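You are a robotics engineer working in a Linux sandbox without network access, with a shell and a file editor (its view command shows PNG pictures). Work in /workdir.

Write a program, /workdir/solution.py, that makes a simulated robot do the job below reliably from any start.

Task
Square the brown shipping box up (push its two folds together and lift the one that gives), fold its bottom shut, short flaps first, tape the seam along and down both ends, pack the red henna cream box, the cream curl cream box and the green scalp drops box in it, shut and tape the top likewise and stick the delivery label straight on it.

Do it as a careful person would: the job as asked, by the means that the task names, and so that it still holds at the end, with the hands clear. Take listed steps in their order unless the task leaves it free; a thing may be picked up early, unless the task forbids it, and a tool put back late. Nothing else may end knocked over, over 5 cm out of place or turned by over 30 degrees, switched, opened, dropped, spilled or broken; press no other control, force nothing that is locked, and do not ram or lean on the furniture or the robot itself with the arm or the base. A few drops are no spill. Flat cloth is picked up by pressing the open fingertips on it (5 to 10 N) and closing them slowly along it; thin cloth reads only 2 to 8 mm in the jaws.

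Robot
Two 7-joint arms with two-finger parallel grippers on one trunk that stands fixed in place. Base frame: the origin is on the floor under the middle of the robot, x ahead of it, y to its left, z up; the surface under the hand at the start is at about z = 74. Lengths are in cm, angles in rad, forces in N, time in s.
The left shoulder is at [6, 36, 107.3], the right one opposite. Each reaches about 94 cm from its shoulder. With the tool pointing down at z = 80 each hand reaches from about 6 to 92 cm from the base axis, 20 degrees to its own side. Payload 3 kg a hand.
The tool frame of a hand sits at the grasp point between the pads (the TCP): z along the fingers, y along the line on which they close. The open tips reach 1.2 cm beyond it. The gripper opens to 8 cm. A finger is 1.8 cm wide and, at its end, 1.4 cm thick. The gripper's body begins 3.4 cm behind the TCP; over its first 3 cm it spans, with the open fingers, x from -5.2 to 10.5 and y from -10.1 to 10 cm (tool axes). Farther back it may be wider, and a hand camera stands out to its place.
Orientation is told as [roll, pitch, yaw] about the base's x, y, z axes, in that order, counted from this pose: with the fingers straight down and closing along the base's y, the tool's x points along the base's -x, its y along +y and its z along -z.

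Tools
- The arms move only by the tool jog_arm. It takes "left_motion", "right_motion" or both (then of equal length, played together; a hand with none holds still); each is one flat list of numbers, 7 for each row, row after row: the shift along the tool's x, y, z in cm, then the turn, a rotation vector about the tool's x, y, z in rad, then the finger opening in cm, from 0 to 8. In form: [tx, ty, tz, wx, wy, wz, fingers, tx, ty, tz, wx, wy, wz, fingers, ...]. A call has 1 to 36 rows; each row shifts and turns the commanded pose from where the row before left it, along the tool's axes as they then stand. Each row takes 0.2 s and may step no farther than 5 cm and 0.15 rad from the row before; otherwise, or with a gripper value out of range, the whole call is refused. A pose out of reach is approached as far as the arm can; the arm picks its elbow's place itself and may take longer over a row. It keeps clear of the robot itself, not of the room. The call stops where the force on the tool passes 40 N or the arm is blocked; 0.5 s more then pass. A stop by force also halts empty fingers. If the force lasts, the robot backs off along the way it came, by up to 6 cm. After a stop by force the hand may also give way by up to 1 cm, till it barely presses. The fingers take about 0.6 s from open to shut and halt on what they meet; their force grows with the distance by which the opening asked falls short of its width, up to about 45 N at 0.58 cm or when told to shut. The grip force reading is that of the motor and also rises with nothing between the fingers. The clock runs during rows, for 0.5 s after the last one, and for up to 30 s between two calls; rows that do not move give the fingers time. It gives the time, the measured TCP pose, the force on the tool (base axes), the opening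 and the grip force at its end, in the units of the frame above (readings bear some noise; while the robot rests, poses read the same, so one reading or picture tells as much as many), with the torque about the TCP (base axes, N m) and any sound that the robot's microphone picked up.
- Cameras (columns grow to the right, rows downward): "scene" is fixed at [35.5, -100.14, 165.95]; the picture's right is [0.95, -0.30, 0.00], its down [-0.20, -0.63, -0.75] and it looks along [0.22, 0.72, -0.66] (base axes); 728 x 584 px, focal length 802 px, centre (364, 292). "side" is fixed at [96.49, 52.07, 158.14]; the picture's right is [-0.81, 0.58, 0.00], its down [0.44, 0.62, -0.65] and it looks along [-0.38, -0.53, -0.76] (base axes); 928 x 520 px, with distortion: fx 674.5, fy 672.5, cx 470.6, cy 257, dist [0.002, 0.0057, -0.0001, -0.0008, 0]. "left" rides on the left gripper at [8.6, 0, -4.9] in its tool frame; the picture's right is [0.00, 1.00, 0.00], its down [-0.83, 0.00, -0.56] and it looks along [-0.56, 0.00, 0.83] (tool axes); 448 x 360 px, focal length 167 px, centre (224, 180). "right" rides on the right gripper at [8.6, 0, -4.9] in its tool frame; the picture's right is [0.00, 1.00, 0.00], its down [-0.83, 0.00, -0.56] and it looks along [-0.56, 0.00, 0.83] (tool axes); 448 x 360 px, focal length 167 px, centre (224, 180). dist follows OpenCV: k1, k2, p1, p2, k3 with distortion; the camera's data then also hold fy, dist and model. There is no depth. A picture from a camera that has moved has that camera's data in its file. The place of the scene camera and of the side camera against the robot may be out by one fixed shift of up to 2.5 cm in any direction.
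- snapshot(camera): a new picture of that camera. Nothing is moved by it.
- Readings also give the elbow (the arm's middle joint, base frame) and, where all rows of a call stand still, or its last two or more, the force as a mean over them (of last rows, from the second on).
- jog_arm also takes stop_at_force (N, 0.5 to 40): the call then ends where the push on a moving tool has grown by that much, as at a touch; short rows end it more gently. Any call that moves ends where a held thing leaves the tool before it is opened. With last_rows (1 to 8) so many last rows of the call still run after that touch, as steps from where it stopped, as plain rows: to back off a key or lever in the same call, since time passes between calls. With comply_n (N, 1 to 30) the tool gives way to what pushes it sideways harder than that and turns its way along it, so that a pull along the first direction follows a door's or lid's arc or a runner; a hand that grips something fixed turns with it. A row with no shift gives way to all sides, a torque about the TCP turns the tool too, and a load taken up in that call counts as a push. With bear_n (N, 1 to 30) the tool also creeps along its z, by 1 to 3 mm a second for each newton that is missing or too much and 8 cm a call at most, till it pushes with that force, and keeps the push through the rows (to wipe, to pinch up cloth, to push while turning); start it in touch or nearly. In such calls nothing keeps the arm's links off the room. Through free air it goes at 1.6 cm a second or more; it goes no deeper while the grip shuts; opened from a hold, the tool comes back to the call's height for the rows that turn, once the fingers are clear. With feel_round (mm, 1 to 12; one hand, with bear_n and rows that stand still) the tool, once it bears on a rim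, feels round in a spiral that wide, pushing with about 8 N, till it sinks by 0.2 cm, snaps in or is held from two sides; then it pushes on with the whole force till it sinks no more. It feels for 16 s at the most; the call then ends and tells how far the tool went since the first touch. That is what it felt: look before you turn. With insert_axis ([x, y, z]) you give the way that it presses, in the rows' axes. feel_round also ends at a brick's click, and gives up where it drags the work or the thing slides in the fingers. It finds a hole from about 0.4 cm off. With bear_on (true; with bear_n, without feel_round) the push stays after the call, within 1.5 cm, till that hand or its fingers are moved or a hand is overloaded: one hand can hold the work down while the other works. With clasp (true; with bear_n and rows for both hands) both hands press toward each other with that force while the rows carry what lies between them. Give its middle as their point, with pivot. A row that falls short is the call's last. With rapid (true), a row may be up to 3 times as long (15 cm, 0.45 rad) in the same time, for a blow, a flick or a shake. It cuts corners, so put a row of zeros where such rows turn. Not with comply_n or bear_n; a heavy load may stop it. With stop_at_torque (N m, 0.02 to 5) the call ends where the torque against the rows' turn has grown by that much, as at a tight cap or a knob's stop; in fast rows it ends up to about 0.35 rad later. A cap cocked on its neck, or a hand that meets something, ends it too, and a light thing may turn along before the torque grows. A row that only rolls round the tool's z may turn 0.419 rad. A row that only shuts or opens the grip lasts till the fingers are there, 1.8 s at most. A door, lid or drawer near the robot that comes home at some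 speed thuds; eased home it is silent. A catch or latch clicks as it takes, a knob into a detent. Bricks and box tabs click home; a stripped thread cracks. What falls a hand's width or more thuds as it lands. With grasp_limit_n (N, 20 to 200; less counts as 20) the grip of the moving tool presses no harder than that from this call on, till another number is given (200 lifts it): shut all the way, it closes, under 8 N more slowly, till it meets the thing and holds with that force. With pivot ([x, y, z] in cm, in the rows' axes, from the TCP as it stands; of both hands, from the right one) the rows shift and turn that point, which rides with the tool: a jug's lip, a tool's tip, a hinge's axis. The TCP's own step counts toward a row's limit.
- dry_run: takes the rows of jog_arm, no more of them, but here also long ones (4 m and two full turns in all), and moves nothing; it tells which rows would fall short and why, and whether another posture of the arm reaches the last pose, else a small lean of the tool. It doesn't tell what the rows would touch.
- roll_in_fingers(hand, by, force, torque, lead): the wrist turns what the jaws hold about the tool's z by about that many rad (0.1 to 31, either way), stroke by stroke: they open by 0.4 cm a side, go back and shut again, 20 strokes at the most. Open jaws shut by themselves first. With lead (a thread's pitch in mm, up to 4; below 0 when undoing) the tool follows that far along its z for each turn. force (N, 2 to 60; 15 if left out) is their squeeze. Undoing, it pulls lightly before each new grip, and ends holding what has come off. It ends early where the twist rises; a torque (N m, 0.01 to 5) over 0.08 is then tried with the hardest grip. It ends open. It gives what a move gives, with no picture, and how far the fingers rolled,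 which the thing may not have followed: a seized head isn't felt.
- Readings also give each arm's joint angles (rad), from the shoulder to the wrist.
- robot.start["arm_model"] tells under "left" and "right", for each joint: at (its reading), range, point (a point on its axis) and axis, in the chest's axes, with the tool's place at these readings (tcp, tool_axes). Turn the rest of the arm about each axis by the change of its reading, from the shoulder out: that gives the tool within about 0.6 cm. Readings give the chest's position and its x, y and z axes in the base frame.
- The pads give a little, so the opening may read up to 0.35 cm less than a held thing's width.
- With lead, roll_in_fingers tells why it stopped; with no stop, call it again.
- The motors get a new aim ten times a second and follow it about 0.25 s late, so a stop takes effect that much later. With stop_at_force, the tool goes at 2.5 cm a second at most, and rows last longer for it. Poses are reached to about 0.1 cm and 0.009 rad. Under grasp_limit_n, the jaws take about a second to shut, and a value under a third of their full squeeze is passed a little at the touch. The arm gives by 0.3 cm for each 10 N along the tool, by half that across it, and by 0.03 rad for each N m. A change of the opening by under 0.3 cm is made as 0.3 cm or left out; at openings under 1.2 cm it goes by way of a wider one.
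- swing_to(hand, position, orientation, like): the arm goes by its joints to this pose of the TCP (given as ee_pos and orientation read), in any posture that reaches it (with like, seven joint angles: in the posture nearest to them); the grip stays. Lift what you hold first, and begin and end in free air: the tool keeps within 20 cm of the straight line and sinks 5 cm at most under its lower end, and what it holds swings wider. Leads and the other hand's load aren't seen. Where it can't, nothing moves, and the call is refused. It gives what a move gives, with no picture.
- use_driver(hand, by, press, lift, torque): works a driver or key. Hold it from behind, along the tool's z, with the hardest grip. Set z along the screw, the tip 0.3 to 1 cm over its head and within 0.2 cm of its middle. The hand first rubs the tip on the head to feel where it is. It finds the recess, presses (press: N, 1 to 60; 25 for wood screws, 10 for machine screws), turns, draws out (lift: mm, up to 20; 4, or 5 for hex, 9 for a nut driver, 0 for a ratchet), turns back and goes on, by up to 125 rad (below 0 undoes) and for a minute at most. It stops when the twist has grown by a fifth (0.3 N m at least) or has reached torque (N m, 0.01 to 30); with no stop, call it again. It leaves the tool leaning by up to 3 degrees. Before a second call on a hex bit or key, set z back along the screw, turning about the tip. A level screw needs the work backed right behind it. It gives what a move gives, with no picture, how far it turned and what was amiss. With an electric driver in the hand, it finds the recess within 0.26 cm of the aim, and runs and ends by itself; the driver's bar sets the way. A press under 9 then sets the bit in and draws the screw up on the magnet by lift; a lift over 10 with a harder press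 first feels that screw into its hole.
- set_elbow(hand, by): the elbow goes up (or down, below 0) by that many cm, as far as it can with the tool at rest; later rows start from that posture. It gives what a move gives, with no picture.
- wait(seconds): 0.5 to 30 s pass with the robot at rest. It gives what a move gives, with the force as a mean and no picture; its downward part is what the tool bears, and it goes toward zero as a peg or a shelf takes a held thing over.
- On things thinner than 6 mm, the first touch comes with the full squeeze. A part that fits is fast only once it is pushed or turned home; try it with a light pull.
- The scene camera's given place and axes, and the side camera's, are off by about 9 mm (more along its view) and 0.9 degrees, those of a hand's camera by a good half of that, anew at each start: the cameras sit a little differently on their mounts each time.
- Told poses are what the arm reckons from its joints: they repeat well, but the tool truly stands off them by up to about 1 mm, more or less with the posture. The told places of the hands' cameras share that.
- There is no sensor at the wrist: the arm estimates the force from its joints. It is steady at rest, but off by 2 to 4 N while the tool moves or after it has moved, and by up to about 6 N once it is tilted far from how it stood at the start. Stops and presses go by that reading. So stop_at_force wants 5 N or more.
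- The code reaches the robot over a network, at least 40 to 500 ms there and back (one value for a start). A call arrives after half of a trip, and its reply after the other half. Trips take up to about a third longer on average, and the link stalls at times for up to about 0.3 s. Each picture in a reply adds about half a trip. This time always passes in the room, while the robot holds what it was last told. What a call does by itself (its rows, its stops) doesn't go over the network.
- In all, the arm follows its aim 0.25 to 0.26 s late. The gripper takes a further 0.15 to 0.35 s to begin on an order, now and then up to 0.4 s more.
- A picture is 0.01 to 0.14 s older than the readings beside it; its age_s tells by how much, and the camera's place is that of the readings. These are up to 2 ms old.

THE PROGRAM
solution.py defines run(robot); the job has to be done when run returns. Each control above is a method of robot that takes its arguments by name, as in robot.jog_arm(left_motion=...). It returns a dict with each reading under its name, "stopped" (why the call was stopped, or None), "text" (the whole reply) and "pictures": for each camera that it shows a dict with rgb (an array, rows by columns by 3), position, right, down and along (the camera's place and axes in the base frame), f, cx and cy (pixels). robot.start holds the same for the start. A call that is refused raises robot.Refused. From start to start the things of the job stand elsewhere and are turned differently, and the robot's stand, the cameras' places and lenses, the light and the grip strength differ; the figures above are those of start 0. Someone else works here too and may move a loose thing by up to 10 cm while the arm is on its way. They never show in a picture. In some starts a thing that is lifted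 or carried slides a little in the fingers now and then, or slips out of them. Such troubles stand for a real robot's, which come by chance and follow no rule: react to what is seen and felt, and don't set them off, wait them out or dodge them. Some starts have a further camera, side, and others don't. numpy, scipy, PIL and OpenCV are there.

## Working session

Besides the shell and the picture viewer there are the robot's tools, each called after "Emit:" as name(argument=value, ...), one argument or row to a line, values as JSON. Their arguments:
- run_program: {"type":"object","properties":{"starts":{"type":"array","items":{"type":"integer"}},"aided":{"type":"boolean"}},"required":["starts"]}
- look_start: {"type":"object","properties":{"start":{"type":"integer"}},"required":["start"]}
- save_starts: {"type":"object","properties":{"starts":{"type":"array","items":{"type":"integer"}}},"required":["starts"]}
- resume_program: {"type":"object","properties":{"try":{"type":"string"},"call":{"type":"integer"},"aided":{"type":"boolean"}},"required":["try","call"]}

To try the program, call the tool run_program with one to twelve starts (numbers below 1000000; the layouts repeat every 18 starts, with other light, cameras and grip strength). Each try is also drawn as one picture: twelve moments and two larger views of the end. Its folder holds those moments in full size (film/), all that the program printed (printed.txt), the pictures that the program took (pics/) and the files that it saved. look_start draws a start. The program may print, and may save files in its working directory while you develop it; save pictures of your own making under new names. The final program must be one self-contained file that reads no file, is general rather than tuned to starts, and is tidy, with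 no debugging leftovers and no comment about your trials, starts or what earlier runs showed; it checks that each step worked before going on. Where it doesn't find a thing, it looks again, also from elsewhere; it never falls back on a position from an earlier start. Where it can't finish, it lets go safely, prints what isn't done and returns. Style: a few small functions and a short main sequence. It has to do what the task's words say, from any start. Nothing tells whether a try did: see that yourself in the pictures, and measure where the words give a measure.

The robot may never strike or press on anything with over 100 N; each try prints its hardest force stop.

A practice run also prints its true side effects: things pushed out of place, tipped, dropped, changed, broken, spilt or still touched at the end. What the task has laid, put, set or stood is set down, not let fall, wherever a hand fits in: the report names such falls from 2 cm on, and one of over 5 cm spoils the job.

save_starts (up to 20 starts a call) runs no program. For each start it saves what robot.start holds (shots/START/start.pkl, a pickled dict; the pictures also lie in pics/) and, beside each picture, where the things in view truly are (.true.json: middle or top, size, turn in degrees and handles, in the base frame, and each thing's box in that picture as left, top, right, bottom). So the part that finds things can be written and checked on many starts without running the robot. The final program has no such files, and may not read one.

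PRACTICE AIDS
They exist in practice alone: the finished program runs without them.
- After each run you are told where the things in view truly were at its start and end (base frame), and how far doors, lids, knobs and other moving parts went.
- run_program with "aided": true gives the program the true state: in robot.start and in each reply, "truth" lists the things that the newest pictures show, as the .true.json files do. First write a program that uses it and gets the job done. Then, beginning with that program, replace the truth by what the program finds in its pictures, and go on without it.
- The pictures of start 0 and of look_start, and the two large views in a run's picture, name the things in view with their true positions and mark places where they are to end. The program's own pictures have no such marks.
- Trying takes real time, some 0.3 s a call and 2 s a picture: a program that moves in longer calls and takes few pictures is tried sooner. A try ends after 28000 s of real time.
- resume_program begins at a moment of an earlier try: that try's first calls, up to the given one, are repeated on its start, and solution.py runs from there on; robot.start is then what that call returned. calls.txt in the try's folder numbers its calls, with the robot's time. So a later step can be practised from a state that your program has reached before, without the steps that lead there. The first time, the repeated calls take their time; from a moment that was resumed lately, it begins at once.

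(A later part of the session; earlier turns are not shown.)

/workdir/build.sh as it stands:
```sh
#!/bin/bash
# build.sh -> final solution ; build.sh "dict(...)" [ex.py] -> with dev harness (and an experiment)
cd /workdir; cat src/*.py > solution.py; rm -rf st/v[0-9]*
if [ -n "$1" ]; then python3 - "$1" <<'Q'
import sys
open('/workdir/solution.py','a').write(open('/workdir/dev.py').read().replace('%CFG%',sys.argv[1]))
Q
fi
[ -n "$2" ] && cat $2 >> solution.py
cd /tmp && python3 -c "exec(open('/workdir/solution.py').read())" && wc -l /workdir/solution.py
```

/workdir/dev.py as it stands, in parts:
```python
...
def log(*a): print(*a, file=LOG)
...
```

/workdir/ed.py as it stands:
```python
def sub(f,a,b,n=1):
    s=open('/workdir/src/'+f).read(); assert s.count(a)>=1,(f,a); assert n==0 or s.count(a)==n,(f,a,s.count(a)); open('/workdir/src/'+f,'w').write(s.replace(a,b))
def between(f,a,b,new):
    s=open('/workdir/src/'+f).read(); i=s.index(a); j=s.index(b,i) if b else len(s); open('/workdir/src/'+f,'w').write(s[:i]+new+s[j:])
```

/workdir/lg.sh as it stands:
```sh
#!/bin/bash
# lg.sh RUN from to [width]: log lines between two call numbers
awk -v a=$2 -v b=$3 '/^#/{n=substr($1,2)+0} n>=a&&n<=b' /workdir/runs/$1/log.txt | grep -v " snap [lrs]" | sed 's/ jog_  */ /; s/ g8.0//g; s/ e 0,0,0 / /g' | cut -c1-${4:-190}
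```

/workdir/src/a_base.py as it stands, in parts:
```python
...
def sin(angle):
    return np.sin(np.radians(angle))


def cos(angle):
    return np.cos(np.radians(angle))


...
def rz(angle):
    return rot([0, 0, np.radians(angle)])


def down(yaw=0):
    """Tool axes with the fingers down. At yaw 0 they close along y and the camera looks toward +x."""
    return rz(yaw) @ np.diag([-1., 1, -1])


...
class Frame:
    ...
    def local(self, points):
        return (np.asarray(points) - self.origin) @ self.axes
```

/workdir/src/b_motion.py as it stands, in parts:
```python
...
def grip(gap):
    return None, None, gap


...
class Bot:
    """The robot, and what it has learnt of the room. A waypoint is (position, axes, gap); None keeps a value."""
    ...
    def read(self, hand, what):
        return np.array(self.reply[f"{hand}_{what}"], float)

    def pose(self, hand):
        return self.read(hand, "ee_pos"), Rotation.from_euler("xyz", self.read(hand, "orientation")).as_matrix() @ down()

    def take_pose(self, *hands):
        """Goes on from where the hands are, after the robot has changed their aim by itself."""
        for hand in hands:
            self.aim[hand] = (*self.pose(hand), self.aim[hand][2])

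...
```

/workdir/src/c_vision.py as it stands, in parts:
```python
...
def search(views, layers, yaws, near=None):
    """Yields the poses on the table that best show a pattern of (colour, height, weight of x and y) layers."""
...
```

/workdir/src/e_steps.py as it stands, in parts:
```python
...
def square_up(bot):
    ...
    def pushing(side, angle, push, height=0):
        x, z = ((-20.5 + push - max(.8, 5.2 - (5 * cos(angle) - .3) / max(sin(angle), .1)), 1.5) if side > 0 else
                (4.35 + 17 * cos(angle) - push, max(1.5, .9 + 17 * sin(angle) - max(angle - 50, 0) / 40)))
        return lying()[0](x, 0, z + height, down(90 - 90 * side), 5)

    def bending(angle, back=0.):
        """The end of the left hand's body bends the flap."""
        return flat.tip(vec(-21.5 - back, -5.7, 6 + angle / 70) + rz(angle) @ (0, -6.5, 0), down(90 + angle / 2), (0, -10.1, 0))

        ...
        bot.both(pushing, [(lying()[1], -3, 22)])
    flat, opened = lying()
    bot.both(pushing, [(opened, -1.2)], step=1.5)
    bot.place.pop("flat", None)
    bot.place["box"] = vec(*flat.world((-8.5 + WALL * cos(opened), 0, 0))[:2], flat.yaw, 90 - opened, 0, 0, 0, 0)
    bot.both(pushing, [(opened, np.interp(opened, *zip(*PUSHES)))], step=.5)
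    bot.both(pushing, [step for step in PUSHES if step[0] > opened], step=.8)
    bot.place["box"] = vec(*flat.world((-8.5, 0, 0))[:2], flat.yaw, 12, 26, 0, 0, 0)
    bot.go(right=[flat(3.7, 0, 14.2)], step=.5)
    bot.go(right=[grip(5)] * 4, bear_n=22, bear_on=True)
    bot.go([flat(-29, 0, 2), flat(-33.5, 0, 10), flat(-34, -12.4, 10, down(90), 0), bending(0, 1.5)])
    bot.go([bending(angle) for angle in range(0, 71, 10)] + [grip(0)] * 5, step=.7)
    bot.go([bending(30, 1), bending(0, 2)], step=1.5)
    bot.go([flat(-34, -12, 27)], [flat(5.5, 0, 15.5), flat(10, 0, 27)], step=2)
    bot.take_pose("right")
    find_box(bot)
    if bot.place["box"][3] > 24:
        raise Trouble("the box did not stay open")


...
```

```bash
cd /workdir; ./lg.sh 082_start63 50 62 210; echo; ./lg.sh 082_start54 50 58 210; echo; ./lg.sh 082_start58 78 93 210
```

```text
    fit flat 56.2,-21.6,-104.6 q0.55 err 0.21,0.30,0.12 t0.0
    fit flat 56.2,-21.6,-104.6 q0.54 err 0.20,0.30,0.15 t0.1
    fit flat 57.0,-15.8,75.3 q0.17 err 1.08,6.10,0.02 t0.1
    fit flat 54.6,-27.5,-104.6 q0.35 err -1.33,-5.58,0.10 t0.0
#52 square_up:883 |l 61.8,0.1,75.6 e 0,0,0.1 F 1,0,1 g5.0 |r 50.5,-43.4,75.5 F -2,-1,1 g5.0
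#53 square_up:886 |l 61.8,-0.8,75.5 e 0.6,1.3,0 F 8,25,5 g5.0 |r 50.8,-42.1,75.5 e -0.2,-0.9,0 F -7,-27,1 g5.0 || W=2 B 58.4,-13.2,74.2 y-105 t0
#54 square_up:887 |l 62.8,3.5,75.7 e 0.1,0.1,0.2 F 3,5,1 g5.0 |r 54.9,-26.5,90.9 F -3,-4,2 g5.0 || W=88 B 58.3,-13.3,74.2 y-104 t0
#55 square_up:887 |l 62.8,3.7,75.6 e 0.1,0.1,0.1 F 2,4,2 g5.0 |r 55.0,-25.9,90.9 e 0,-0.1,0 F -3,-3,0 g5.0 || W=90 B 58.2,-13.4,74.4 y-104 t1
#56 square_up:889 |r 55.2,-25.4,88.2 e 0,-0.2,0 F -3,-7,0 g5.0 || W=96 B 58.1,-13.9,74.2 y-105 t0
#57 square_up:890 |r 55.4,-25.2,87.7 e 0.2,-0.1,-0.5 F -8,-7,23 g5.0 || W=98 B 58.1,-13.9,74.2 y-105 t0
#58 square_up:891 |l 52.6,13.5,80.0 F 2,2,0 g0.0/19 || W=99 lb=2 B 58.1,-13.7,74.2 y-104 t0
#59 square_up:892 |l 50.3,10.7,80.1 e 1.4,5.9,-0.9 F 1,2,0 g0.0/19 !! stopped in row 11 (right hand): F passed its limit at 40 N (the readings are from after the stop) || W=92 lb=6 B 58.2,-12.9,74.2 y-102 t0
XX go:164 <- square_up:892 Trouble('stopped in row 11 (right hand): the force on the tool passed its limit at 40 N (the readings are from after the stop); the commanded pose is now the measured one')
#61 let_go:1330 |l 50.2,11.2,85.2 F 2,1,0 g0.0/19 |r 55.5,-26.4,91.9 e 0,0.1,-0.1 F -2,-1,0 g5.0 || W=47 lb=5 B 59.0,-6.4,74.2 y-100 t1
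#62 let_go:1332 |l 50.2,10.7,108.1 e -0.1,-0.4,0.1 F 1,2,0 |r 55.5,-26.1,107.9 e 0,0.4,-0.1 F -2,-1,0 || W=44 lb=4 B 59.0,-6.4,74.2 y-100 t1

    fit flat 55.7,-23.9,-84.2 q0.51 err -0.11,0.15,-0.34 t0.1
    fit flat 55.7,-23.9,-84.1 q0.50 err -0.12,0.17,-0.31 t0.1
    fit flat 56.4,-30.8,-84.0 q0.31 err 0.59,-6.78,-0.23 t0.0
    fit flat 64.1,-23.7,-86.0 q0.17 err 8.34,0.32,-2.20 t0.1
#52 square_up:883 |l 53.5,-1.5,75.5 e 0.1,0,0 F -2,0,-0 g5.1 |r 57.9,-46.3,75.6 e -0.1,0,0.1 F 0,0,-1 g5.0
#53 square_up:886 |l 53.7,-2.8,75.6 e 0.1,1.1,0.1 F -7,28,6 g5.2 |r 57.8,-45.2,75.7 e 0.1,-1.2,0.2 F 3,-25,0 g5.0 || W=2 B 55.0,-15.4,74.2 y-84 t0
#54 square_up:887 |l 53.2,1.9,75.8 e 0.1,0.1,0.3 F -2,7,3 g5.1 |r 56.2,-29.1,91.1 e 0,-0.2,0.2 F 1,-6,2 g5.0 || W=87 bb=2 B 54.8,-15.0,74.2 y-84 t0
#55 square_up:887 |l 53.2,2.1,75.8 e 0.1,0.2,0.3 F -1,6,3 g5.1 |r 56.1,-28.5,91.1 e 0,-0.3,0.2 F 1,-6,0 g5.0 || W=89 bb=4 B 54.8,-15.1,74.2 y-84 t0
#56 square_up:889 |r 56.3,-28.2,90.6 e 0.3,-0.6,2.4 F 1,-1,-2 g5.0 !! the left forearm leant on something, up to 5 N stopped in row 6 (right hand): F passed its limit at 40 N (the readings are from after the st
XX go:164 <- square_up:889 Trouble('stopped in row 6 (right hand): the force on the tool passed its limit at 40 N (the readings are from after the stop); the commanded pose is now the measured one')
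#58 let_go:1330 |l 53.1,2.4,80.7 e -0.1,0,-0.1 F 0,2,-3 g5.1 |r 56.3,-28.1,95.8 e -0.1,0.1,0.2 F 0,-1,-2 g5.0 || W=71 B 54.5,-13.7,76.9 y-84 t13

    fit flat 57.2,-22.2,-94.0 q0.51 err 0.02,0.30,-0.09 t0.0
    fit flat 57.2,-22.2,-94.0 q0.50 err 0.02,0.29,-0.10 t0.1
    fit flat 49.9,-21.4,-97.3 q0.21 err -7.30,1.04,-3.40 t0.1
    fit flat 57.9,-15.7,83.2 q0.14 err 0.67,6.82,-2.89 t0.1
#80 square_up:883 |l 58.7,0.3,75.5 e 0,0.1,0 F -1,0,-1 g5.0 |r 55.6,-44.6,75.5 e -0.1,0.1,0 F 0,1,1 g5.0
#81 square_up:886 |l 58.9,-0.8,75.5 e 0.3,1.3,0 F 1,26,6 g5.0 |r 55.7,-43.4,75.6 e -0.1,-1.1,0.1 F -2,-28,0 g5.0 || W=2 B 58.1,-13.6,74.2 y-94 t0
#82 square_up:887 |l 59.1,3.8,75.7 e 0.1,0.2,0.2 F 0,6,4 g5.0 |r 56.9,-27.2,91.0 e 0.1,0,0.1 F 0,-3,2 g5.0 || W=89 B 57.9,-13.6,74.2 y-94 t0
#83 square_up:887 |l 59.0,4.0,75.6 e 0,0.2,0.1 F 0,6,4 g5.0 |r 56.9,-26.5,90.9 F -1,-6,2 g5.0 || W=90 B 57.9,-13.8,74.5 y-94 t2
#84 square_up:889 |r 56.9,-26.0,88.2 e 0,-0.2,0 F -1,-7,2 g5.0 || W=96 B 57.8,-14.3,74.2 y-94 t0
#85 square_up:890 |r 57.1,-26.0,87.8 e 0.1,-0.1,-0.4 F -4,-7,19 g5.0 || W=97 B 57.8,-14.3,74.2 y-94 t0
#86 square_up:891 |l 47.4,11.7,80.2 e 0,0,0.2 F -1,0,1 g0.0/23 || W=99 lb=2 B 57.8,-14.0,74.2 y-94 t0
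#87 square_up:892 |l 44.9,3.2,80.8 e -0.3,0.9,-0.2 F -14,25,0 g0.0/23 || W=100 bb=-9 lb=48 B 58.6,-14.2,75.2 y-94 t5
#88 square_up:893 |l 47.3,12.2,80.1 e -0.1,0,0.1 F -2,0,1 g0.0/23 || W=99 bb=-2 lb=23 B 58.2,-14.1,74.2 y-94 t0
#89 square_up:894 |l 47.6,12.6,101.1 e 0,0,0.1 F 0,1,1 g0.0/23 |r 56.5,-32.0,98.7 e 0,0.2,-2.3 F 0,0,2 g5.0 || W=78 fb=-3 lb=23 B 57.9,-11.6,74.3 y-94 t1
#90 watch:724 |l 47.6,12.5,107.2 F -1,1,-1 g0.0/22 |r 56.5,-31.9,107.2 e 0,0,0.1 F 0,0,1 g5.0
#91 watch:725 |l 54.8,7.7,111.2 e 0,-0.1,0.1 F 0,1,1 |r 54.9,-35.2,111.2 e 0.1,0,0.1 F 0,1,0
    box None 58.1,-13.3,-93.9,11.7,24.6,2.9,-1.3,-4.8 q0.84 err 0.3,0.1,0.1,-0.4
== 3 standing the box call 93 t 167
```

```bash
cd /workdir; cat > t.py <<'E'
import glob,re
for f in sorted(glob.glob('runs/07[12]*/log.txt')+glob.glob('runs/082*/log.txt')):
    L=[l for l in open(f) if re.match(r'#\d+ square_up',l)]
    # first attempt
    out=[]
    for l in L[1:10]:
        F=re.findall(r'\|([lr]) [-0-9.,]+ e [-0-9.,]* F ([-0-9,]+)',l); s=l.split('||')[1] if '||' in l else ''
        W=re.search(r'W=(\d+)',s); lb=re.search(r'lb=(-?\d+)',s); t=re.search(r' t(\d+)',s)
        out.append(' '.join(h+x.split(',',1)[1] for h,x in F)+(' W'+W[1] if W else '')+(' f'+lb[1] if lb else '')+(' t'+t[1] if t and t[1]!='0' else '')+(' LEAN' if 'leant' in l else '')+(' STOP' if 'stopped' in l else ''))
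        if 'stopped' in l: break
    print(f[5:-8].replace('_start','/'),' | '.join(out[1:]))
E
python3 t.py | cut -c1-260
```

```text
071/10 
071/11 
071/15 
071/17 
071/9 
072/31 l5,3 r-4,2 W88 | l3,0 r-4,0 W86 t6 | r-8,1 W97 | r-9,13 W98 | l0,0 W96 | l22,-0 W98 f50 t6 | l-1,0 W96 f24 | l1,-1 r-1,-1 W77 f24 t1
072/32 l5,3 r-5,0 W88 | l2,1 r-4,-1 W89 t2 | r-9,-0 W96 | r-8,13 W97 | l1,1 W91 | l21,-1 W93 f57 t6 | l-2,0 W90 f28 | l-1,0 r-1,-2 W79 f28 t1
072/38 l4,3 r-5,3 W88 | l4,2 r-6,1 W90 t1 | r-9,3 W95 | r-8,13 W96 | l1,-1 W96 | l26,-4 W98 f49 t5 | l1,-1 W97 f24 | l1,-2 r0,-2 W78 f24 t1
072/39 l7,6 r-6,8 W87 | l7,6 r-5,7 W89 | r-9,2 W94 | r-7,13 W95 | l0,1 W96 | l21,1 W97 f48 t5 | l-1,1 W95 f23 | l0,1 r0,0 W76 f23 t1
072/42 l5,3 r-3,1 W89 | l4,1 r-6,0 W91 | r-8,0 W96 | r-9,14 W96 | l7,4 W42 f4 t4 | l-1,1 W26 STOP
072/44 l2,1 r-2,1 W88 | l2,1 r-3,0 W90 t1 | r-8,1 W95 | r-8,12 W96 | l-1,0 W41 f2 | l-1,1 W24 | l-1,1 | l-1,1 r0,0
082/54 l7,3 r-6,2 W87 | l6,3 r-6,0 W89 | r-1,-2 W90 t1 LEAN STOP
082/58 l6,4 r-3,2 W89 | l6,4 r-6,2 W90 t2 | r-7,2 W96 | r-7,19 W97 | l0,1 W99 f2 | l25,0 W100 f48 t5 | l0,1 W99 f23 | l1,1 r0,2 W78 f23 t1
082/59 l11,9 r-7,8 W86 | l4,3 r-5,0 W90 t2 | r-7,1 W96 | r-9,23 W96 | l-1,-2 W97 f2 | l25,-2 W99 f49 t5 | l0,1 W98 f24 | l-1,-1 r0,0 W78 f24 t1
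082/61 l4,1 r-4,2 W89 | l4,0 r-5,0 W90 t1 | r-7,2 W95 | r-10,23 W96 LEAN | l1,0 W98 f2 LEAN | l25,-3 W98 f48 t4 | l-1,0 W98 f23 | l0,-1 r1,-1 W77 f23 t1
082/63 l5,1 r-4,2 W88 | l4,2 r-3,0 W90 t1 | r-7,0 W96 | r-7,23 W98 | l2,0 W99 f2 | l2,0 W92 f6 STOP
082/65 l6,2 r-3,1 W89 | l4,-2 r-3,0 W89 t3 | r-7,2 W97 | r-8,21 W98 | l3,0 W99 f3 | l27,-3 W100 f48 t5 | l1,-1 W99 f24 | l1,-1 r-1,0 W78 f24 t1
082/69 l3,5 r-4,1 W88 | l2,4 r-5,0 W91 | r-8,3 W96 | r-8,20 W97 | l-1,0 W98 | l23,-1 W99 f47 t5 | l-2,0 W98 f23 | l-1,0 r0,-1 W77 f23 t1
082/70 l2,4 r-4,1 W88 | l2,1 r-3,0 W90 t2 | r-7,1 W96 | r-7,19 W98 | l-2,0 W99 f2 | l25,-1 W100 f48 t5 | l-1,2 W99 f24 | l-1,0 r0,0 W78 f24 t1
```

```bash
cd /workdir; cat > t.py <<'E'
exec(open('ed.py').read())
sub('e_steps.py','''        x, z = ((-20.5 + push - max(.8, 5.2 - (5 * cos(angle) - .3) / max(sin(angle), .1)), 1.5) if side > 0 else
                (4.35 + 17 * cos(angle) - push, max(1.5, .9 + 17 * sin(angle) - max(angle - 50, 0) / 40)))
''','''        """As the box opens, the body of the left hand takes over from its fingers, and rises to keep the wrist clear."""
        rise = max(angle - 50, 0) / 20
        x, z = ((-20.5 + push - max(.8, 5.2 - ((5 + rise) * cos(angle) - .3) / max(sin(angle), .1)), 1.5 + rise) if side > 0 else
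                (4.35 + 17 * cos(angle) - push, max(1.5, .9 + 17 * sin(angle) - rise / 2)))
''')
sub('e_steps.py','''rz(angle) @ (0, -6.5, 0), down(90 + angle / 2), (0, -10.1, 0))''','''rz(angle) @ (0, -6.5, 0), down(90 + 1.3 * angle), (0, -10.1, 0))''')
sub('e_steps.py','for angle in range(0, 71, 10)]','for angle in range(0, 61, 10)]')
sub('e_steps.py','flat(-29, 0, 2), flat(-33.5, 0, 10)','flat(-29, 0, 4), flat(-33.5, 0, 10)')
E
python3 t.py; cat > ex.py <<'E'
_go = Bot.go
def go(self, left=(), right=(), **o):
    if o.get('step') == .7 and not right:
        for w in left[:8]: _go(self, [w], **o)
        return
    return _go(self, left, right, **o)
Bot.go = go
E
./build.sh "dict(last=2, once=1, q=1, src='082')" ex.py
```

```text
1493 /workdir/solution.py
```

Emit:
resume_program(
  try="082_start63",
  call=44,
  aided=true,
)

```text
start 63: the program ran to its end; ended at 120 s after 15 calls; force stops 1, the hardest at 40 N; side effects: order carton left is still touched; order carton right is still touched; order carton back is still touched; picture: runs/083_start63/film.png
truly, at the start (base frame, cm): brown shipping box middle [71.3, -13.0, 74.2], turned -119.0 degrees; red henna cream box middle [57.2, 6.6, 75.8], turned 89.0 degrees; brown shipping box inside top [67.4, -10.9, 82.8], turned -119.0 degrees; cream curl cream box middle [58.1, 18.9, 75.9], turned -94.0 degrees; green scalp drops box middle [55.3, 30.1, 75.8], turned -72.0 degrees; delivery label middle [78.4, 14.7, 81.5], turned -72.0 degrees; brown shipping box back bottom flap middle [54.9, -23.4, 75.2], turned to 0.0 degrees (shut 90.0, open 0.0); brown shipping box right bottom flap middle [53.5, -26.6, 74.5], turned to -0.0 degrees (shut 90.0, open 0.0); brown shipping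 box back wall middle [63.1, -27.9, 75.2], turned to 178.0 degrees (shut 90.0, open 0.0); brown shipping box right wall middle [61.4, -31.0, 74.5], turned to 2.0 degrees (shut 90.0, open 0.0); brown shipping box front bottom flap middle [63.1, -8.5, 74.2], turned to 0.0 degrees (shut 90.0, open 0.0); brown shipping box left bottom flap middle [65.1, -5.6, 74.9], turned to 0.0 degrees (shut 90.0, open 0.0); brown shipping box back top flap middle [71.3, -32.4, 75.2], turned to 0.0 degrees (shut 90.0, open 0.0); brown shipping box left wall middle [73.0, -10.0, 74.9], turned to 2.0 degrees (shut 90.0, open 0.0); brown shipping box right top flap middle [69.2, -35.3, 74.5], turned to -0.0 degrees (shut 90.0, open 0.0); label feeder middle [80.8, 15.5, 77.7], turned -72.0 degrees
truly, at the end (base frame, cm): brown shipping box middle [58.5, -11.8, 74.2], turned -104.0 degrees; red henna cream box middle [41.6, 17.8, 75.8], turned -30.0 degrees; brown shipping box inside top [54.2, -10.7, 82.8], turned -104.0 degrees; cream curl cream box middle [58.1, 18.9, 75.9], turned -94.0 degrees; green scalp drops box middle [55.3, 30.1, 75.8], turned -72.0 degrees; delivery label middle [78.4, 14.7, 81.5], turned -72.0 degrees; brown shipping box right wall middle [55.5, -23.6, 82.9], turned to 89.8 degrees (shut 90.0, open 0.0); brown shipping box left wall middle [61.5, 0.0, 82.9], turned to 89.8 degrees (shut 90.0, open 0.0); brown shipping box right top flap middle [64.3, -25.8, 82.8], turned to 0.0 degrees (shut 90.0, open 0.0); brown shipping box right bottom flap middle [46.8, -21.5, 82.8], turned to 0.0 degrees (shut 90.0, open 0.0); brown shipping box left top flap middle [70.2, -2.2, 82.9], turned to -0.0 degrees (shut 90.0, open 0.0); brown shipping box left bottom flap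 middle [52.7, 2.2, 82.9], turned to -0.0 degrees (shut 90.0, open 0.0); brown shipping box back wall middle [58.5, -11.8, 91.5], turned to 90.2 degrees (shut 90.0, open 0.0); brown shipping box back top flap middle [67.6, -14.1, 91.5], turned to 0.0 degrees (shut 90.0, open 0.0); brown shipping box back bottom flap middle [49.4, -9.6, 91.5], turned to 0.0 degrees (shut 90.0, open 0.0); brown shipping box front top flap middle [67.6, -14.1, 74.2], turned to 0.0 degrees (shut 90.0, open 0.0)
truly, parts that move: brown shipping box back bottom flap turns from 90 (shut) to 0 (open) degrees: 0 at the start, 0 to 0 on the way, 0 at the end; brown shipping box right bottom flap turns from 90 (shut) to 0 (open) degrees: -0 at the start, -0 to -0 on the way, 0 at the end; brown shipping box back wall turns from 90 (shut) to 0 (open) degrees: 178 at the start, 86.3 to 178 on the way, 90.2 at the end; brown shipping box right wall turns from 90 (shut) to 0 (open) degrees: 2 at the start, 2 to 93.8 on the way, 89.8 at the end; brown shipping box front bottom flap turns from 90 (shut) to 0 (open) degrees: 0 at the start, 0 to 0 on the way, 0 at the end; brown shipping box left bottom flap turns from 90 (shut) to 0 (open) degrees: 0 at the start, 0 to 0 on the way, -0 at the end; brown shipping box back top flap turns from 90 (shut) to 0 (open) degrees: 0 at the start, 0 to 0 on the way, 0 at the end; brown shipping box left wall turns from 90 (shut) to 0 (open) degrees: 2 at the start, 2 to 93.8 on the way, 89.8 at the end
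step 2 call 58 Trouble('stopped in row 2 (right hand): the force on the tool passed its limit at 40 N (the readings are from after the stop); the commanded pose is n
FAILED 2 squaring up call 59
```

```bash
cd /workdir; ./lg.sh 083_start63 53 99 230 | sed 's/ E[-0-9,]* / /g; s/ q[-0-9.,]*,\([-0-9.]*\) / q7=\1 /g'
```

```text
#53 square_up:888 |l 61.7,-0.8,75.6 e 0.5,1.3,0.1 F 8,27,5 g5.0 q7=-0.8 |r 50.8,-42.1,75.5 e -0.3,-1.0,0 F -6,-28,2 g5.0 q7=-1.3 || W=2 B 58.4,-13.2,74.2 y-105 t0
#54 square_up:889 |l 62.6,3.4,77.3 e 0,0.2,-0.1 F 2,6,1 g5.0 q7=-0.8 |r 54.8,-26.6,91.0 e -0.1,0,0.1 F -2,-4,2 g5.0 q7=-1.1 || W=88 B 58.1,-13.2,74.2 y-104 t0
#55 square_up:889 |l 62.6,3.8,77.4 e 0,0.2,-0.1 F 4,6,0 g5.0 q7=-0.9 |r 55.0,-25.9,90.9 e -0.1,-0.1,0 F -2,-6,1 g5.0 q7=-1.1 || W=90 B 58.1,-13.3,74.3 y-104 t1
#56 square_up:891 |r 55.1,-25.5,88.2 e -0.1,-0.3,0 F -3,-10,1 g5.0 q7=-1.0 || W=93 B 58.2,-13.2,74.2 y-104 t0
#57 square_up:892 |r 55.3,-25.4,88.1 e 0,-0.2,-0.1 F -7,-10,20 g5.0 q7=-1.1 || W=94 B 58.2,-13.2,74.2 y-104 t0
#58 square_up:893 |l 62.9,5.4,77.8 e 10.3,-8.1,-2.2 F 2,4,2 g5.0 q7=-0.9 !! stopped in row 2 (right hand): F passed its limit at 40 N (the readings are from after the stop) || W=88 B 58.6,-11.2,7
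XX go:164 <- go:1492 <- square_up:893 Trouble('stopped in row 2 (right hand): the force on the tool passed its limit at 40 N (the readings are from after the stop); the commanded pose is now the measured one')
```

```bash
cd /workdir; cat > t.py <<'E'
exec(open('ed.py').read())
sub('e_steps.py','''    bot.go(right=[flat(3.7, 0, 14.2)], step=.5)
''','''    bot.go(right=[flat(3.7, 0, 15), flat(2.7, 0, 14.2)], step=.5)
''')
E
python3 t.py; ./build.sh "dict(last=2, once=1, q=1, src='082')" ex.py
```

```text
1493 /workdir/solution.py
```

Emit:
resume_program(
  try="082_start63",
  call=44,
  aided=true,
)

```text
start 63: the program ran to its end; ended at 125 s after 18 calls; force stops 1, the hardest at 41 N; side effects: order carton back is still touched; order carton left bottom is still touched; order carton right bottom is still touched; picture: runs/084_start63/film.png
truly, at the start (base frame, cm): brown shipping box middle [71.3, -13.0, 74.2], turned -119.0 degrees; red henna cream box middle [57.2, 6.6, 75.8], turned 89.0 degrees; brown shipping box inside top [67.4, -10.9, 82.8], turned -119.0 degrees; cream curl cream box middle [58.1, 18.9, 75.9], turned -94.0 degrees; green scalp drops box middle [55.3, 30.1, 75.8], turned -72.0 degrees; delivery label middle [78.4, 14.7, 81.5], turned -72.0 degrees; brown shipping box back bottom flap middle [54.9, -23.4, 75.2], turned to 0.0 degrees (shut 90.0, open 0.0); brown shipping box right bottom flap middle [53.5, -26.6, 74.5], turned to -0.0 degrees (shut 90.0, open 0.0); brown shipping box back wall middle [63.1, -27.9, 75.2], turned to 178.0 degrees (shut 90.0, open 0.0); brown shipping box right wall middle [61.4, -31.0, 74.5], turned to 2.0 degrees (shut 90.0, open 0.0); brown shipping box front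 bottom flap middle [63.1, -8.5, 74.2], turned to 0.0 degrees (shut 90.0, open 0.0); brown shipping box left bottom flap middle [65.1, -5.6, 74.9], turned to 0.0 degrees (shut 90.0, open 0.0); brown shipping box back top flap middle [71.3, -32.4, 75.2], turned to 0.0 degrees (shut 90.0, open 0.0); brown shipping box left wall middle [73.0, -10.0, 74.9], turned to 2.0 degrees (shut 90.0, open 0.0); brown shipping box right top flap middle [69.2, -35.3, 74.5], turned to -0.0 degrees (shut 90.0, open 0.0); label feeder middle [80.8, 15.5, 77.7], turned -72.0 degrees
truly, at the end (base frame, cm): brown shipping box middle [58.4, -12.7, 74.2], turned -102.0 degrees; red henna cream box middle [41.6, 17.8, 75.8], turned -30.0 degrees; brown shipping box inside top [54.0, -11.8, 82.8], turned -102.0 degrees; cream curl cream box middle [58.1, 18.9, 75.9], turned -94.0 degrees; green scalp drops box middle [55.3, 30.1, 75.8], turned -72.0 degrees; delivery label middle [78.4, 14.7, 81.5], turned -72.0 degrees; brown shipping box right wall middle [56.0, -24.0, 82.9], turned to 94.3 degrees (shut 90.0, open 0.0); brown shipping box right top flap middle [64.9, -25.9, 82.8], turned to 0.0 degrees (shut 90.0, open 0.0); brown shipping box right bottom flap middle [47.3, -22.1, 82.8], turned to 1.6 degrees (shut 90.0, open 0.0); brown shipping box left bottom flap middle [52.2, 1.4, 82.9], turned to 4.0 degrees (shut 90.0, open 0.0); brown shipping box back wall middle [58.7, -11.5, 91.5], turned to 85.7 degrees (shut 90.0, open 0.0); brown shipping box left wall middle [61.0, -0.2, 82.8], turned to 94.3 degrees (shut 90.0, open 0.0); brown shipping box back top flap middle [67.9, -13.4, 91.5], turned to 0.0 degrees (shut 90.0, open 0.0); brown shipping box back bottom flap middle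 [49.5, -9.5, 91.4], turned to 1.0 degrees (shut 90.0, open 0.0); brown shipping box front top flap middle [67.6, -14.7, 74.2], turned to 0.5 degrees (shut 90.0, open 0.0); brown shipping box front bottom flap middle [49.2, -10.8, 74.2], turned to 0.0 degrees (shut 90.0, open 0.0)
truly, parts that move: brown shipping box back bottom flap turns from 90 (shut) to 0 (open) degrees: 0 at the start, 0 to 1.2 on the way, 1 at the end; brown shipping box right bottom flap turns from 90 (shut) to 0 (open) degrees: -0 at the start, -0 to 2.2 on the way, 1.6 at the end; brown shipping box back wall turns from 90 (shut) to 0 (open) degrees: 178 at the start, 77.6 to 178 on the way, 85.7 at the end; brown shipping box right wall turns from 90 (shut) to 0 (open) degrees: 2 at the start, 2 to 102.4 on the way, 94.3 at the end; brown shipping box front bottom flap turns from 90 (shut) to 0 (open) degrees: 0 at the start, 0 to 0 on the way, 0 at the end; brown shipping box left bottom flap turns from 90 (shut) to 0 (open) degrees: 0 at the start, 0 to 5.1 on the way, 4 at the end; brown shipping box back top flap turns from 90 (shut) to 0 (open) degrees: 0 at the start, 0 to 0 on the way, 0 at the end; brown shipping box left wall turns from 90 (shut) to 0 (open) degrees: 2 at the start, 2 to 102.4 on the way, 94.3 at the end
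step 2 call 61 Trouble('stopped in row 4 (right hand): the force on the tool passed its limit at 41 N (the readings are from after the stop); the commanded pose is n
FAILED 2 squaring up call 62
```

```bash
cd /workdir; ./lg.sh 084_start63 55 99 230 | sed 's/ E[-0-9,]* / /g; s/ q[-0-9.,]*,\([-0-9.]*\) / q7=\1 /g'
```

```text
#55 square_up:889 |l 62.9,3.7,77.4 e 0.2,0.2,-0.1 F 4,5,0 g5.0 q7=-0.9 |r 55.1,-25.9,90.9 e 0,-0.1,0 F -1,-6,1 g5.0 q7=-1.1 || W=91 B 58.2,-13.3,74.3 y-105 t0
#56 square_up:891 |r 55.4,-24.8,88.2 e -0.1,-0.6,0 F -5,-16,2 g5.0 q7=-1.0 || W=100 B 58.2,-13.8,74.4 y-105 t1
#57 square_up:892 |r 55.5,-24.7,87.0 e 0,-0.5,-1.2 F -6,-17,7 g5.0 q7=-1.0 || W=101 B 58.2,-13.7,74.5 y-105 t1
#58 square_up:893 |l 52.8,13.8,80.1 e 0.2,0.3,0.1 F 3,9,4 g0.0/17 q7=0.5 || W=102 lb=5 B 58.1,-13.7,74.2 y-104 t0
#59 square_up:894 |l 52.5,12.7,79.9 e 0.2,0.7,-0.1 F 0,21,1 g0.0/17 q7=0.5 || W=101 lb=5 B 58.0,-13.7,74.2 y-103 t0
#60 square_up:894 |l 49.9,12.2,80.0 e 0.1,1.0,-0.2 F -3,28,-1 g0.0/17 q7=0.7 || W=99 lb=5 rb=2 B 58.0,-13.8,74.2 y-102 t0
#61 square_up:894 |l 48.9,11.7,79.9 e 1.3,1.8,-0.3 F 1,1,1 g0.0/17 q7=0.8 !! stopped in row 4 (right hand): F passed its limit at 41 N (the readings are from after the stop) || W=94 lb=4 rb=2 B 5
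XX go:164 <- go:1490 <- square_up:894 Trouble('stopped in row 4 (right hand): the force on the tool passed its limit at 41 N (the readings are from after the stop); the commanded pose is now the measured one')
```

```bash
cd /workdir; cat > t.py <<'E'
exec(open('ed.py').read())
between('e_steps.py','    bot.go(right=[flat(3.7, 0, 15)','    bot.go([bending(30, 1)','''    # Leaning past square, the box is held open by the right hand alone. Its flap swings in only nearer to square.
    bot.go(right=[flat(3.3, 0, 14.2)], step=.5)
    bot.go(right=[grip(5)] * 5, bear_n=24, bear_on=True)
    bot.go([flat(-29, 0, 4), flat(-33.5, 0, 8), flat(-34, -12.4, 8, down(90), 0), bending(0, 1.5), bending(0)])
    bot.go(right=[flat(4.2, 0, flat.local(bot.pose("right")[0])[2]), grip(5)], step=.3, bear_n=22, bear_on=True)
    bot.go([bending(angle) for angle in range(10, 61, 10)] + [grip(0)] * 5, step=.7)
''')
sub('e_steps.py','-5.7, 6 + angle / 70)','-5.7, 3.5)')
sub('e_steps.py','''    bot.go([flat(-34, -12, 27)], [flat(5.5, 0, 15.5), flat(10, 0, 27)], step=2)
    bot.take_pose("right")
''','''    bot.take_pose("right")
    bot.go([flat(-34, -12, 27)], [flat(5.5, 0, 15.5), flat(10, 0, 27)], step=2)
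''')
sub('e_steps.py','''    bot.go(right=[flat(4.2, 0, flat.local(bot.pose("right")[0])[2]), grip(5)]''','''    bot.take_pose("right")
    bot.go(right=[(bot.aim["right"][0] + .8 * flat.axes[:, 0], None, None), grip(5)]''')
E
python3 t.py; ./build.sh "dict(last=2, once=1, q=1, src='082')" ex.py
```

```text
1496 /workdir/solution.py
```

Emit:
resume_program(
  try="082_start63",
  call=44,
  aided=true,
)

```text
start 63: the program ran to its end; ended at 149 s after 29 calls; force stops 0; side effects: none; picture: runs/085_start63/film.png
truly, at the start (base frame, cm): brown shipping box middle [71.3, -13.0, 74.2], turned -119.0 degrees; red henna cream box middle [57.2, 6.6, 75.8], turned 89.0 degrees; brown shipping box inside top [67.4, -10.9, 82.8], turned -119.0 degrees; cream curl cream box middle [58.1, 18.9, 75.9], turned -94.0 degrees; green scalp drops box middle [55.3, 30.1, 75.8], turned -72.0 degrees; delivery label middle [78.4, 14.7, 81.5], turned -72.0 degrees; brown shipping box back bottom flap middle [54.9, -23.4, 75.2], turned to 0.0 degrees (shut 90.0, open 0.0); brown shipping box right bottom flap middle [53.5, -26.6, 74.5], turned to -0.0 degrees (shut 90.0, open 0.0); brown shipping box back wall middle [63.1, -27.9, 75.2], turned to 178.0 degrees (shut 90.0, open 0.0); brown shipping box right wall middle [61.4, -31.0, 74.5], turned to 2.0 degrees (shut 90.0, open 0.0); brown shipping box front bottom flap middle [63.1, -8.5, 74.2], turned to 0.0 degrees (shut 90.0, open 0.0); brown shipping box left bottom flap middle [65.1, -5.6, 74.9], turned to 0.0 degrees (shut 90.0, open 0.0); brown shipping box back top flap middle [71.3, -32.4, 75.2], turned to 0.0 degrees (shut 90.0, open 0.0); brown shipping box left wall middle [73.0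, -10.0, 74.9], turned to 2.0 degrees (shut 90.0, open 0.0); brown shipping box right top flap middle [69.2, -35.3, 74.5], turned to -0.0 degrees (shut 90.0, open 0.0); label feeder middle [80.8, 15.5, 77.7], turned -72.0 degrees
truly, at the end (base frame, cm): brown shipping box middle [58.8, -10.1, 74.3], turned -104.0 degrees; red henna cream box middle [41.6, 17.8, 75.8], turned -30.0 degrees; brown shipping box inside top [54.6, -9.1, 83.1], turned -104.0 degrees; cream curl cream box middle [58.1, 18.9, 75.9], turned -94.0 degrees; green scalp drops box middle [55.3, 30.1, 75.8], turned -72.0 degrees; delivery label middle [78.4, 14.7, 81.5], turned -72.0 degrees; brown shipping box back bottom flap middle [49.3, -10.7, 91.7], turned to -1.2 degrees (shut 90.0, open 0.0); brown shipping box back wall middle [58.4, -12.9, 91.5], turned to 99.4 degrees (shut 90.0, open 0.0); brown shipping box left bottom flap middle [52.7, 0.4, 82.8], turned to 28.4 degrees (shut 90.0, open 0.0); brown shipping box right wall middle [55.7, -23.3, 82.9], turned to 80.6 degrees (shut 90.0, open 0.0); brown shipping box back top flap middle [67.5, -15.1, 91.3], turned to 0.0 degrees (shut 90.0, open 0.0); brown shipping box left wall middle [61.5, 0.3, 83.0], turned to 80.6 degrees (shut 90.0, open 0.0); brown shipping box right top flap middle [64.4, -25.5, 82.7], turned to -0.0 degrees (shut 90.0, open 0.0); brown shipping box right bottom flap middle [47.0, -21.2, 83.0], turned to 0.1 degrees (shut 90.0, open 0.0); brown shipping box left top flap middle [70.2, -1.8, 82.8], turned to -0.0 degrees (shut 90.0, open 0.0); brown shipping box front bottom flap middle [49.7, -7.9, 74.3], turned to -2.7 degrees (shut 90.0, open 0.0)
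truly, parts that move: brown shipping box back bottom flap turns from 90 (shut) to 0 (open) degrees: 0 at the start, -4.1 to 0 on the way, -1.2 at the end; brown shipping box right bottom flap turns from 90 (shut) to 0 (open) degrees: -0 at the start, -0 to 0.1 on the way, 0.1 at the end; brown shipping box back wall turns from 90 (shut) to 0 (open) degrees: 178 at the start, 81.8 to 178 on the way, 99.4 at the end; brown shipping box right wall turns from 90 (shut) to 0 (open) degrees: 2 at the start, 2 to 98.3 on the way, 80.6 at the end; brown shipping box front bottom flap turns from 90 (shut) to 0 (open) degrees: 0 at the start, -2.7 to 0.1 on the way, -2.7 at the end; brown shipping box left bottom flap turns from 90 (shut) to 0 (open) degrees: 0 at the start, 0 to 55.4 on the way, 28.4 at the end; brown shipping box back top flap turns from 90 (shut) to 0 (open) degrees: 0 at the start, 0 to 0 on the way, 0 at the end; brown shipping box left wall turns from 90 (shut) to 0 (open) degrees: 2 at the start, 2 to 98.3 on the way, 80.6 at the end
done 73 148.1
```

```bash
cd /workdir; ./lg.sh 085_start63 55 99 230 | sed 's/ E[-0-9,]* / /g; s/ q[-0-9.,]*,\([-0-9.]*\) / q7=\1 /g'
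```

```text
#55 square_up:889 |l 62.7,3.6,77.4 e 0,0.1,-0.1 F 4,6,-1 g5.0 q7=-0.9 |r 55.0,-25.9,90.9 e 0,-0.1,0 F -2,-5,0 g5.0 q7=-1.1 || W=89 B 58.2,-13.6,74.9 y-105 t3
#56 square_up:892 |r 55.3,-25.3,88.2 e 0,-0.4,0 F -4,-13,2 g5.0 q7=-1.0 || W=96 B 58.3,-13.7,74.3 y-105 t1
#57 square_up:893 |r 55.3,-25.1,87.8 e 0,-0.3,-0.4 F -10,-14,23 g5.0 q7=-1.0 || W=98 B 58.3,-13.7,74.3 y-105 t1
#58 square_up:894 |l 52.3,12.1,77.5 e 0,0.1,0 F 4,4,1 g0.0/18 q7=0.6 || W=98 lb=12 B 58.3,-13.3,74.2 y-104 t0
#59 square_up:896 |r 55.4,-25.3,86.8 e 0,0.1,0.1 F -5,-1,23 g5.0 q7=-1.1 || W=96 lb=8 B 58.3,-13.3,74.2 y-104 t0
#60 square_up:897 |l 49.8,11.3,77.4 e 0,0.1,-0.1 F 2,5,-0 g0.0/18 q7=0.8 || W=96 lb=15 B 58.3,-13.3,74.2 y-104 t0
#61 square_up:897 |l 47.5,10.0,77.4 e 0,0.2,-0.1 F 3,5,0 g0.0/17 q7=1.1 || W=95 lb=22 B 58.3,-13.3,74.2 y-104 t0
#62 square_up:897 |l 45.5,8.2,77.5 e -0.1,0.1,0 F 2,5,3 g0.0/17 q7=1.3 || W=95 lb=31 B 58.3,-13.3,74.2 y-104 t0
#63 square_up:897 |l 43.9,5.9,77.5 e -0.1,0.1,0 F 1,6,1 g0.0/17 q7=1.6 || W=95 bb=-2 lb=39 B 58.4,-13.3,74.2 y-104 t0
#64 square_up:897 |l 42.9,3.4,77.5 e 0,0.1,0 F 1,6,2 g0.0/17 q7=1.8 || W=95 bb=-3 lb=47 B 58.4,-13.3,74.2 y-104 t0
#65 square_up:897 |l 42.3,0.6,77.5 e -0.1,0.1,0 F 0,6,2 g0.0/17 q7=2.0 || W=95 bb=-4 lb=55 B 58.5,-13.3,74.2 y-105 t0
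#66 square_up:897 |l 42.3,0.6,77.5 e -0.1,0.1,0 F 1,6,2 g0.0/18 q7=2.0 E23,22,132
#67 square_up:897 |l 42.3,0.6,77.5 e -0.1,0.1,0 F 0,6,2 g0.0/17 q7=2.0 E23,22,132
#68 square_up:898 |l 52.8,13.9,77.5 e 0,-0.1,0 F 3,1,-1 g0.0/17 q7=0.5 || W=96 lb=28 B 58.5,-13.3,74.2 y-105 t0
#69 square_up:900 |l 53.1,14.2,101.0 e 0,-0.1,0 F 1,3,0 g0.0/17 q7=0.2 |r 53.6,-31.2,100.2 e 0,0.1,-0.8 F -1,0,0 g5.0 q7=-1.2 || W=81 fb=-3 lb=28 B 58.8,-10.1,74.3 y-104
#70 watch:724 |l 53.1,14.2,107.2 e 0,-0.1,0 F 1,1,1 g0.0/17 q7=0.1 |r 53.6,-31.0,106.3 e 0,0.3,-0.8 F -1,-2,0 g5.0 q7=-1.3 || W=81 lb=28 B 58.8,-10.1,74.3 y-104 t1
#71 watch:725 |l 55.4,8.0,111.2 e 0.1,0,0 F 3,2,2 q7=-1.3 |r 55.5,-34.5,110.4 e 0.2,0.4,-0.7 F -2,-2,1 q7=-1.7 || W=81 fb=-3 lb=28 B 58.8,-10.1,74.3 y-104 t1
    box None 58.7,-11.5,-103.5,9.1,26.0,4.0,1.7,-4.3 q0.88 err 0.2,0,0.5,-0.3
```

```bash
cd /workdir; cat > t.py <<'E'
exec(open('ed.py').read())
sub('e_steps.py','''    bot.take_pose("right")
    bot.go(right=[(bot.aim''','''    bot.go(right=[(bot.aim''')
sub('e_steps.py','''    bot.take_pose("right")
    bot.go([flat(-34, -12, 27)], [flat(5.5, 0, 15.5), flat(10, 0, 27)], step=2)
''','''    bot.go([flat(-34, -12, 27)], [flat(5.5, 0, 16.5), flat(10, 0, 27)], step=2)
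    bot.take_pose("right")
''')
sub('e_steps.py','90 + 1.3 * angle','90 + 1.25 * angle')
E
python3 t.py; ./lg.sh 082_start65 142 158 200 | sed 's/ || W=[0-9]* / || /'; ./lg.sh 082_start65 185 200 200 | sed 's/ || .*//' | grep -A7 roller;  for s in 59 69 70; do grep -A5 -m1 "roller" runs/082_start$s/log.txt | sed 's/ || .*//; s/ jog_  */ /' | cut -c1-170; done
```

```text
#142 take_gun:1075 |r 58.0,-51.9,103.9 e 0,0.1,-0.1 F 1,0,-4 g2.2/44 T0.16 H -4.40,1.74,-0.18 t0
#143 run_gun:1145 |l 46.8,-19.5,99.7 e 0,-0.1,0 F 0,2,0 H -4.39,1.76,-0.10 t0
#144 run_gun:1146 |l 46.9,-19.6,94.3 e 0.1,-0.2,0.7 F 0,2,11 g7.9 H -4.41,1.75,-0.09 t0 || bb=89 fb=88 lb=98 rb=98
#145 run_gun:1147 |r 67.7,-7.2,106.9 e -0.1,0.1,-0.1 F 3,-1,-3 g2.2/44 T0.26 H -4.41,1.74,-0.09 t90 || lb=97 rb=98
#146 run_gun:1150 |r 65.8,-8.3,110.9 e 0,0.2,-0.1 F 9,1,-4 g2.2/44 T-1.12 !! heard: rip H -4.44,1.77,-0.21 t89
#147 run_gun:1151 |r 66.1,-8.1,113.9 e -0.1,0.1,-0.2 F 3,0,-3 g2.2/44 T0.14 H -4.41,1.74,-0.09 t90
#148 run_gun:1152 |r 66.1,-8.1,112.8 e 0,0.2,1.7 F 3,-2,-3 g2.2/44 T0.18 !! heard: rip stopped in row 7 (right hand): F changed by as much as was asked H -4.42,1.70,-0.10 t90
    roller 11.21,0.21,1.68
#149 run_gun:1157 |l 46.9,-19.5,94.2 e 0.1,-0.1,0.6 F 3,4,10 |r 58.7,-12.7,112.8 e 0.1,0,0.5 F 4,0,11 g2.2/44 T-0.00 !! heard: rip, rip H -4.48,1.70,-0.14 t90
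#150 run_gun:1158 |l 49.9,-9.0,95.1 e 0,-0.1,0 F -1,2,0 H -4.46,1.75,-0.13 t90
#151 run_gun:1159 |l 49.9,-9.0,94.3 e 0,-0.1,0.7 F -3,2,13 H -4.45,1.70,-0.15 t90
#152 run_gun:1160 |r 38.8,-24.3,111.9 e 7.5,4.1,7.0 F 1,-2,-2 g2.2/44 T0.18 !! heard: rip, rip, rip stopped in row 26 (right hand): F passed its limit at 42 N (the readings are from after the stop) H 
XX go:164 <- run_gun:1160 <- tape:1173 Trouble('stopped in row 26 (right hand): the force on the tool passed its limit at 42 N (the readings are from after the stop); the commanded pose is now the mea
#154 let_go:1320 |l 50.0,-9.0,108.6 e -0.1,0,-0.1 F 0,2,-1 |r 38.8,-24.2,120.9 e -0.1,0.1,0 F 3,-2,-3 g2.2/44 T0.11 !! heard: snap H -4.41,1.78,-0.19 t90 || lb=97 rb=98 B 58.7,-22.8,87.6 y30 t90
#155 let_go:1321 swin  |l 48.0,25.1,108.0 e  F 0,2,-1 H -4.46,1.73,-0.19 t90
#156 let_go:1321 swin  |r 48.0,-48.1,108.0 e  F 2,0,-4 g2.2/44 T0.14 H -4.39,1.78,-0.15 t17
#157 put_gun_back:1079 |r 68.9,-56.6,89.1 e 0.2,0.2,0.2 F 0,0,-4 g2.2/44 T-0.13 H -4.41,1.72,-0.11 t0
#158 put_gun_back:1080 |r 69.0,-56.6,78.6 e 0.3,0.1,0.2 F 1,0,-3 g2.2/44 T-0.07 H -4.45,1.78,-0.15 t1 || rb=98 B 58.7,-22.8,87.6 y30 t90
    roller 11.06,0.21,1.58
#198 run_gun:1157 |l 47.0,-19.6,94.2 e 0.1,0,0.6 F 1,2,10 |r 58.7,-12.7,112.7 e 0.1,0,0.5 F 4,0,11 g2.2/44 T0.19 !! heard: rip, rip H -4.37,1.73,0.03 t90
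#199 run_gun:1158 |l 50.0,-9.0,95.1 e 0,0,-0.1 F -0,1,-1 H -4.35,1.79,0.02 t90
#200 run_gun:1159 |l 50.0,-9.0,94.3 e 0,-0.1,0.7 F -3,2,12 H -4.36,1.75,0 t90
    roller 11.23,0.04,1.41
#164 run_gun:1157 |l 46.0,-20.7,94.2 e 0,-0.1,0.6 F 2,-1,9 g8.0 |r 58.0,-13.8,112.6 e 0.2,-0.1,0.5 F 2,2,10 g2.2/42 T0.60 !! heard: rip, rip H -4.12,1.82,0.22 t90
#165 run_gun:1158 |l 49.1,-10.0,95.0 e 0,0,-0.1 F 0,1,1 g8.0 H -4.20,1.78,0.17 t90
#166 run_gun:1159 |l 49.2,-10.0,94.3 e 0.1,0,0.7 F 0,3,15 g8.0 H -4.19,1.80,0.22 t90
#167 run_gun:1160 |r 30.7,-29.6,104.5 e -0.2,-0.1,-0.1 F -5,-1,-1 g2.2/42 T1.76 !! heard: rip, rip, rip, rip H -4.28,1.73,0.15 t90
#168 run_gun:1160 |r 26.8,-31.8,97.6 e 0,0,-0.1 F 0,1,-3 g2.2/42 T1.17 H -4.25,1.63,0.12 t90
    roller 11.31,-0.05,1.58
#182 run_gun:1157 |l 46.4,-20.3,94.2 e 0.2,0,0.6 F 3,0,11 g8.0 |r 58.0,-13.4,112.7 e 0.1,0.1,0.5 F 4,2,6 g2.2/42 T0.12 !! heard: rip, rip H -4.37,1.78,-0.09 t90
#183 run_gun:1158 |l 49.3,-9.8,95.1 e 0,-0.1,0 F -1,-1,2 g8.0 H -4.35,1.68,-0.08 t90
#184 run_gun:1159 |l 49.4,-9.8,94.3 e 0.1,-0.1,0.7 F -2,1,16 g8.0 H -4.33,1.74,-0.16 t90
#185 run_gun:1160 |r 30.5,-29.1,104.7 e -0.3,0,-0.1 F -2,-2,-4 g2.2/42 T0.97 !! heard: rip, rip, rip, rip H -4.38,1.66,-0.04 t90
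#186 run_gun:1160 |r 26.5,-31.4,97.6 e -0.2,0.2,-0.1 F 1,-1,-7 g2.2/42 T0.34 H -4.31,1.62,-0.03 t90
    roller 11.32,0.06,1.36
#148 run_gun:1157 |l 46.6,-20.9,94.1 e -0.1,-0.1,0.6 F -1,-1,10 g8.0 |r 58.5,-13.8,112.5 e 0,0.1,0.5 F 2,2,8 g2.2/37 T-0.18 !! heard: rip, rip H -4.13,1.75,0.06 t90
#149 run_gun:1158 |l 49.8,-10.1,95.2 e 0,0,0 F 1,-1,3 g8.0 H -4.11,1.74,-0.02 t90
#150 run_gun:1159 |l 49.8,-10.2,94.2 e 0,0,0.6 F -2,1,14 g8.0 H -4.13,1.69,0.01 t90
#151 run_gun:1160 |r 31.3,-29.7,104.6 e -0.2,-0.1,-0.1 F -5,-1,-6 g2.2/37 T0.37 !! heard: rip, rip, rip, rip H -4.16,1.61,-0.02 t90
#152 run_gun:1160 |r 27.4,-31.9,97.6 e -0.1,0,0 F 1,0,-9 g2.2/37 T-0.26 H -4.17,1.55,-0.06 t90
```

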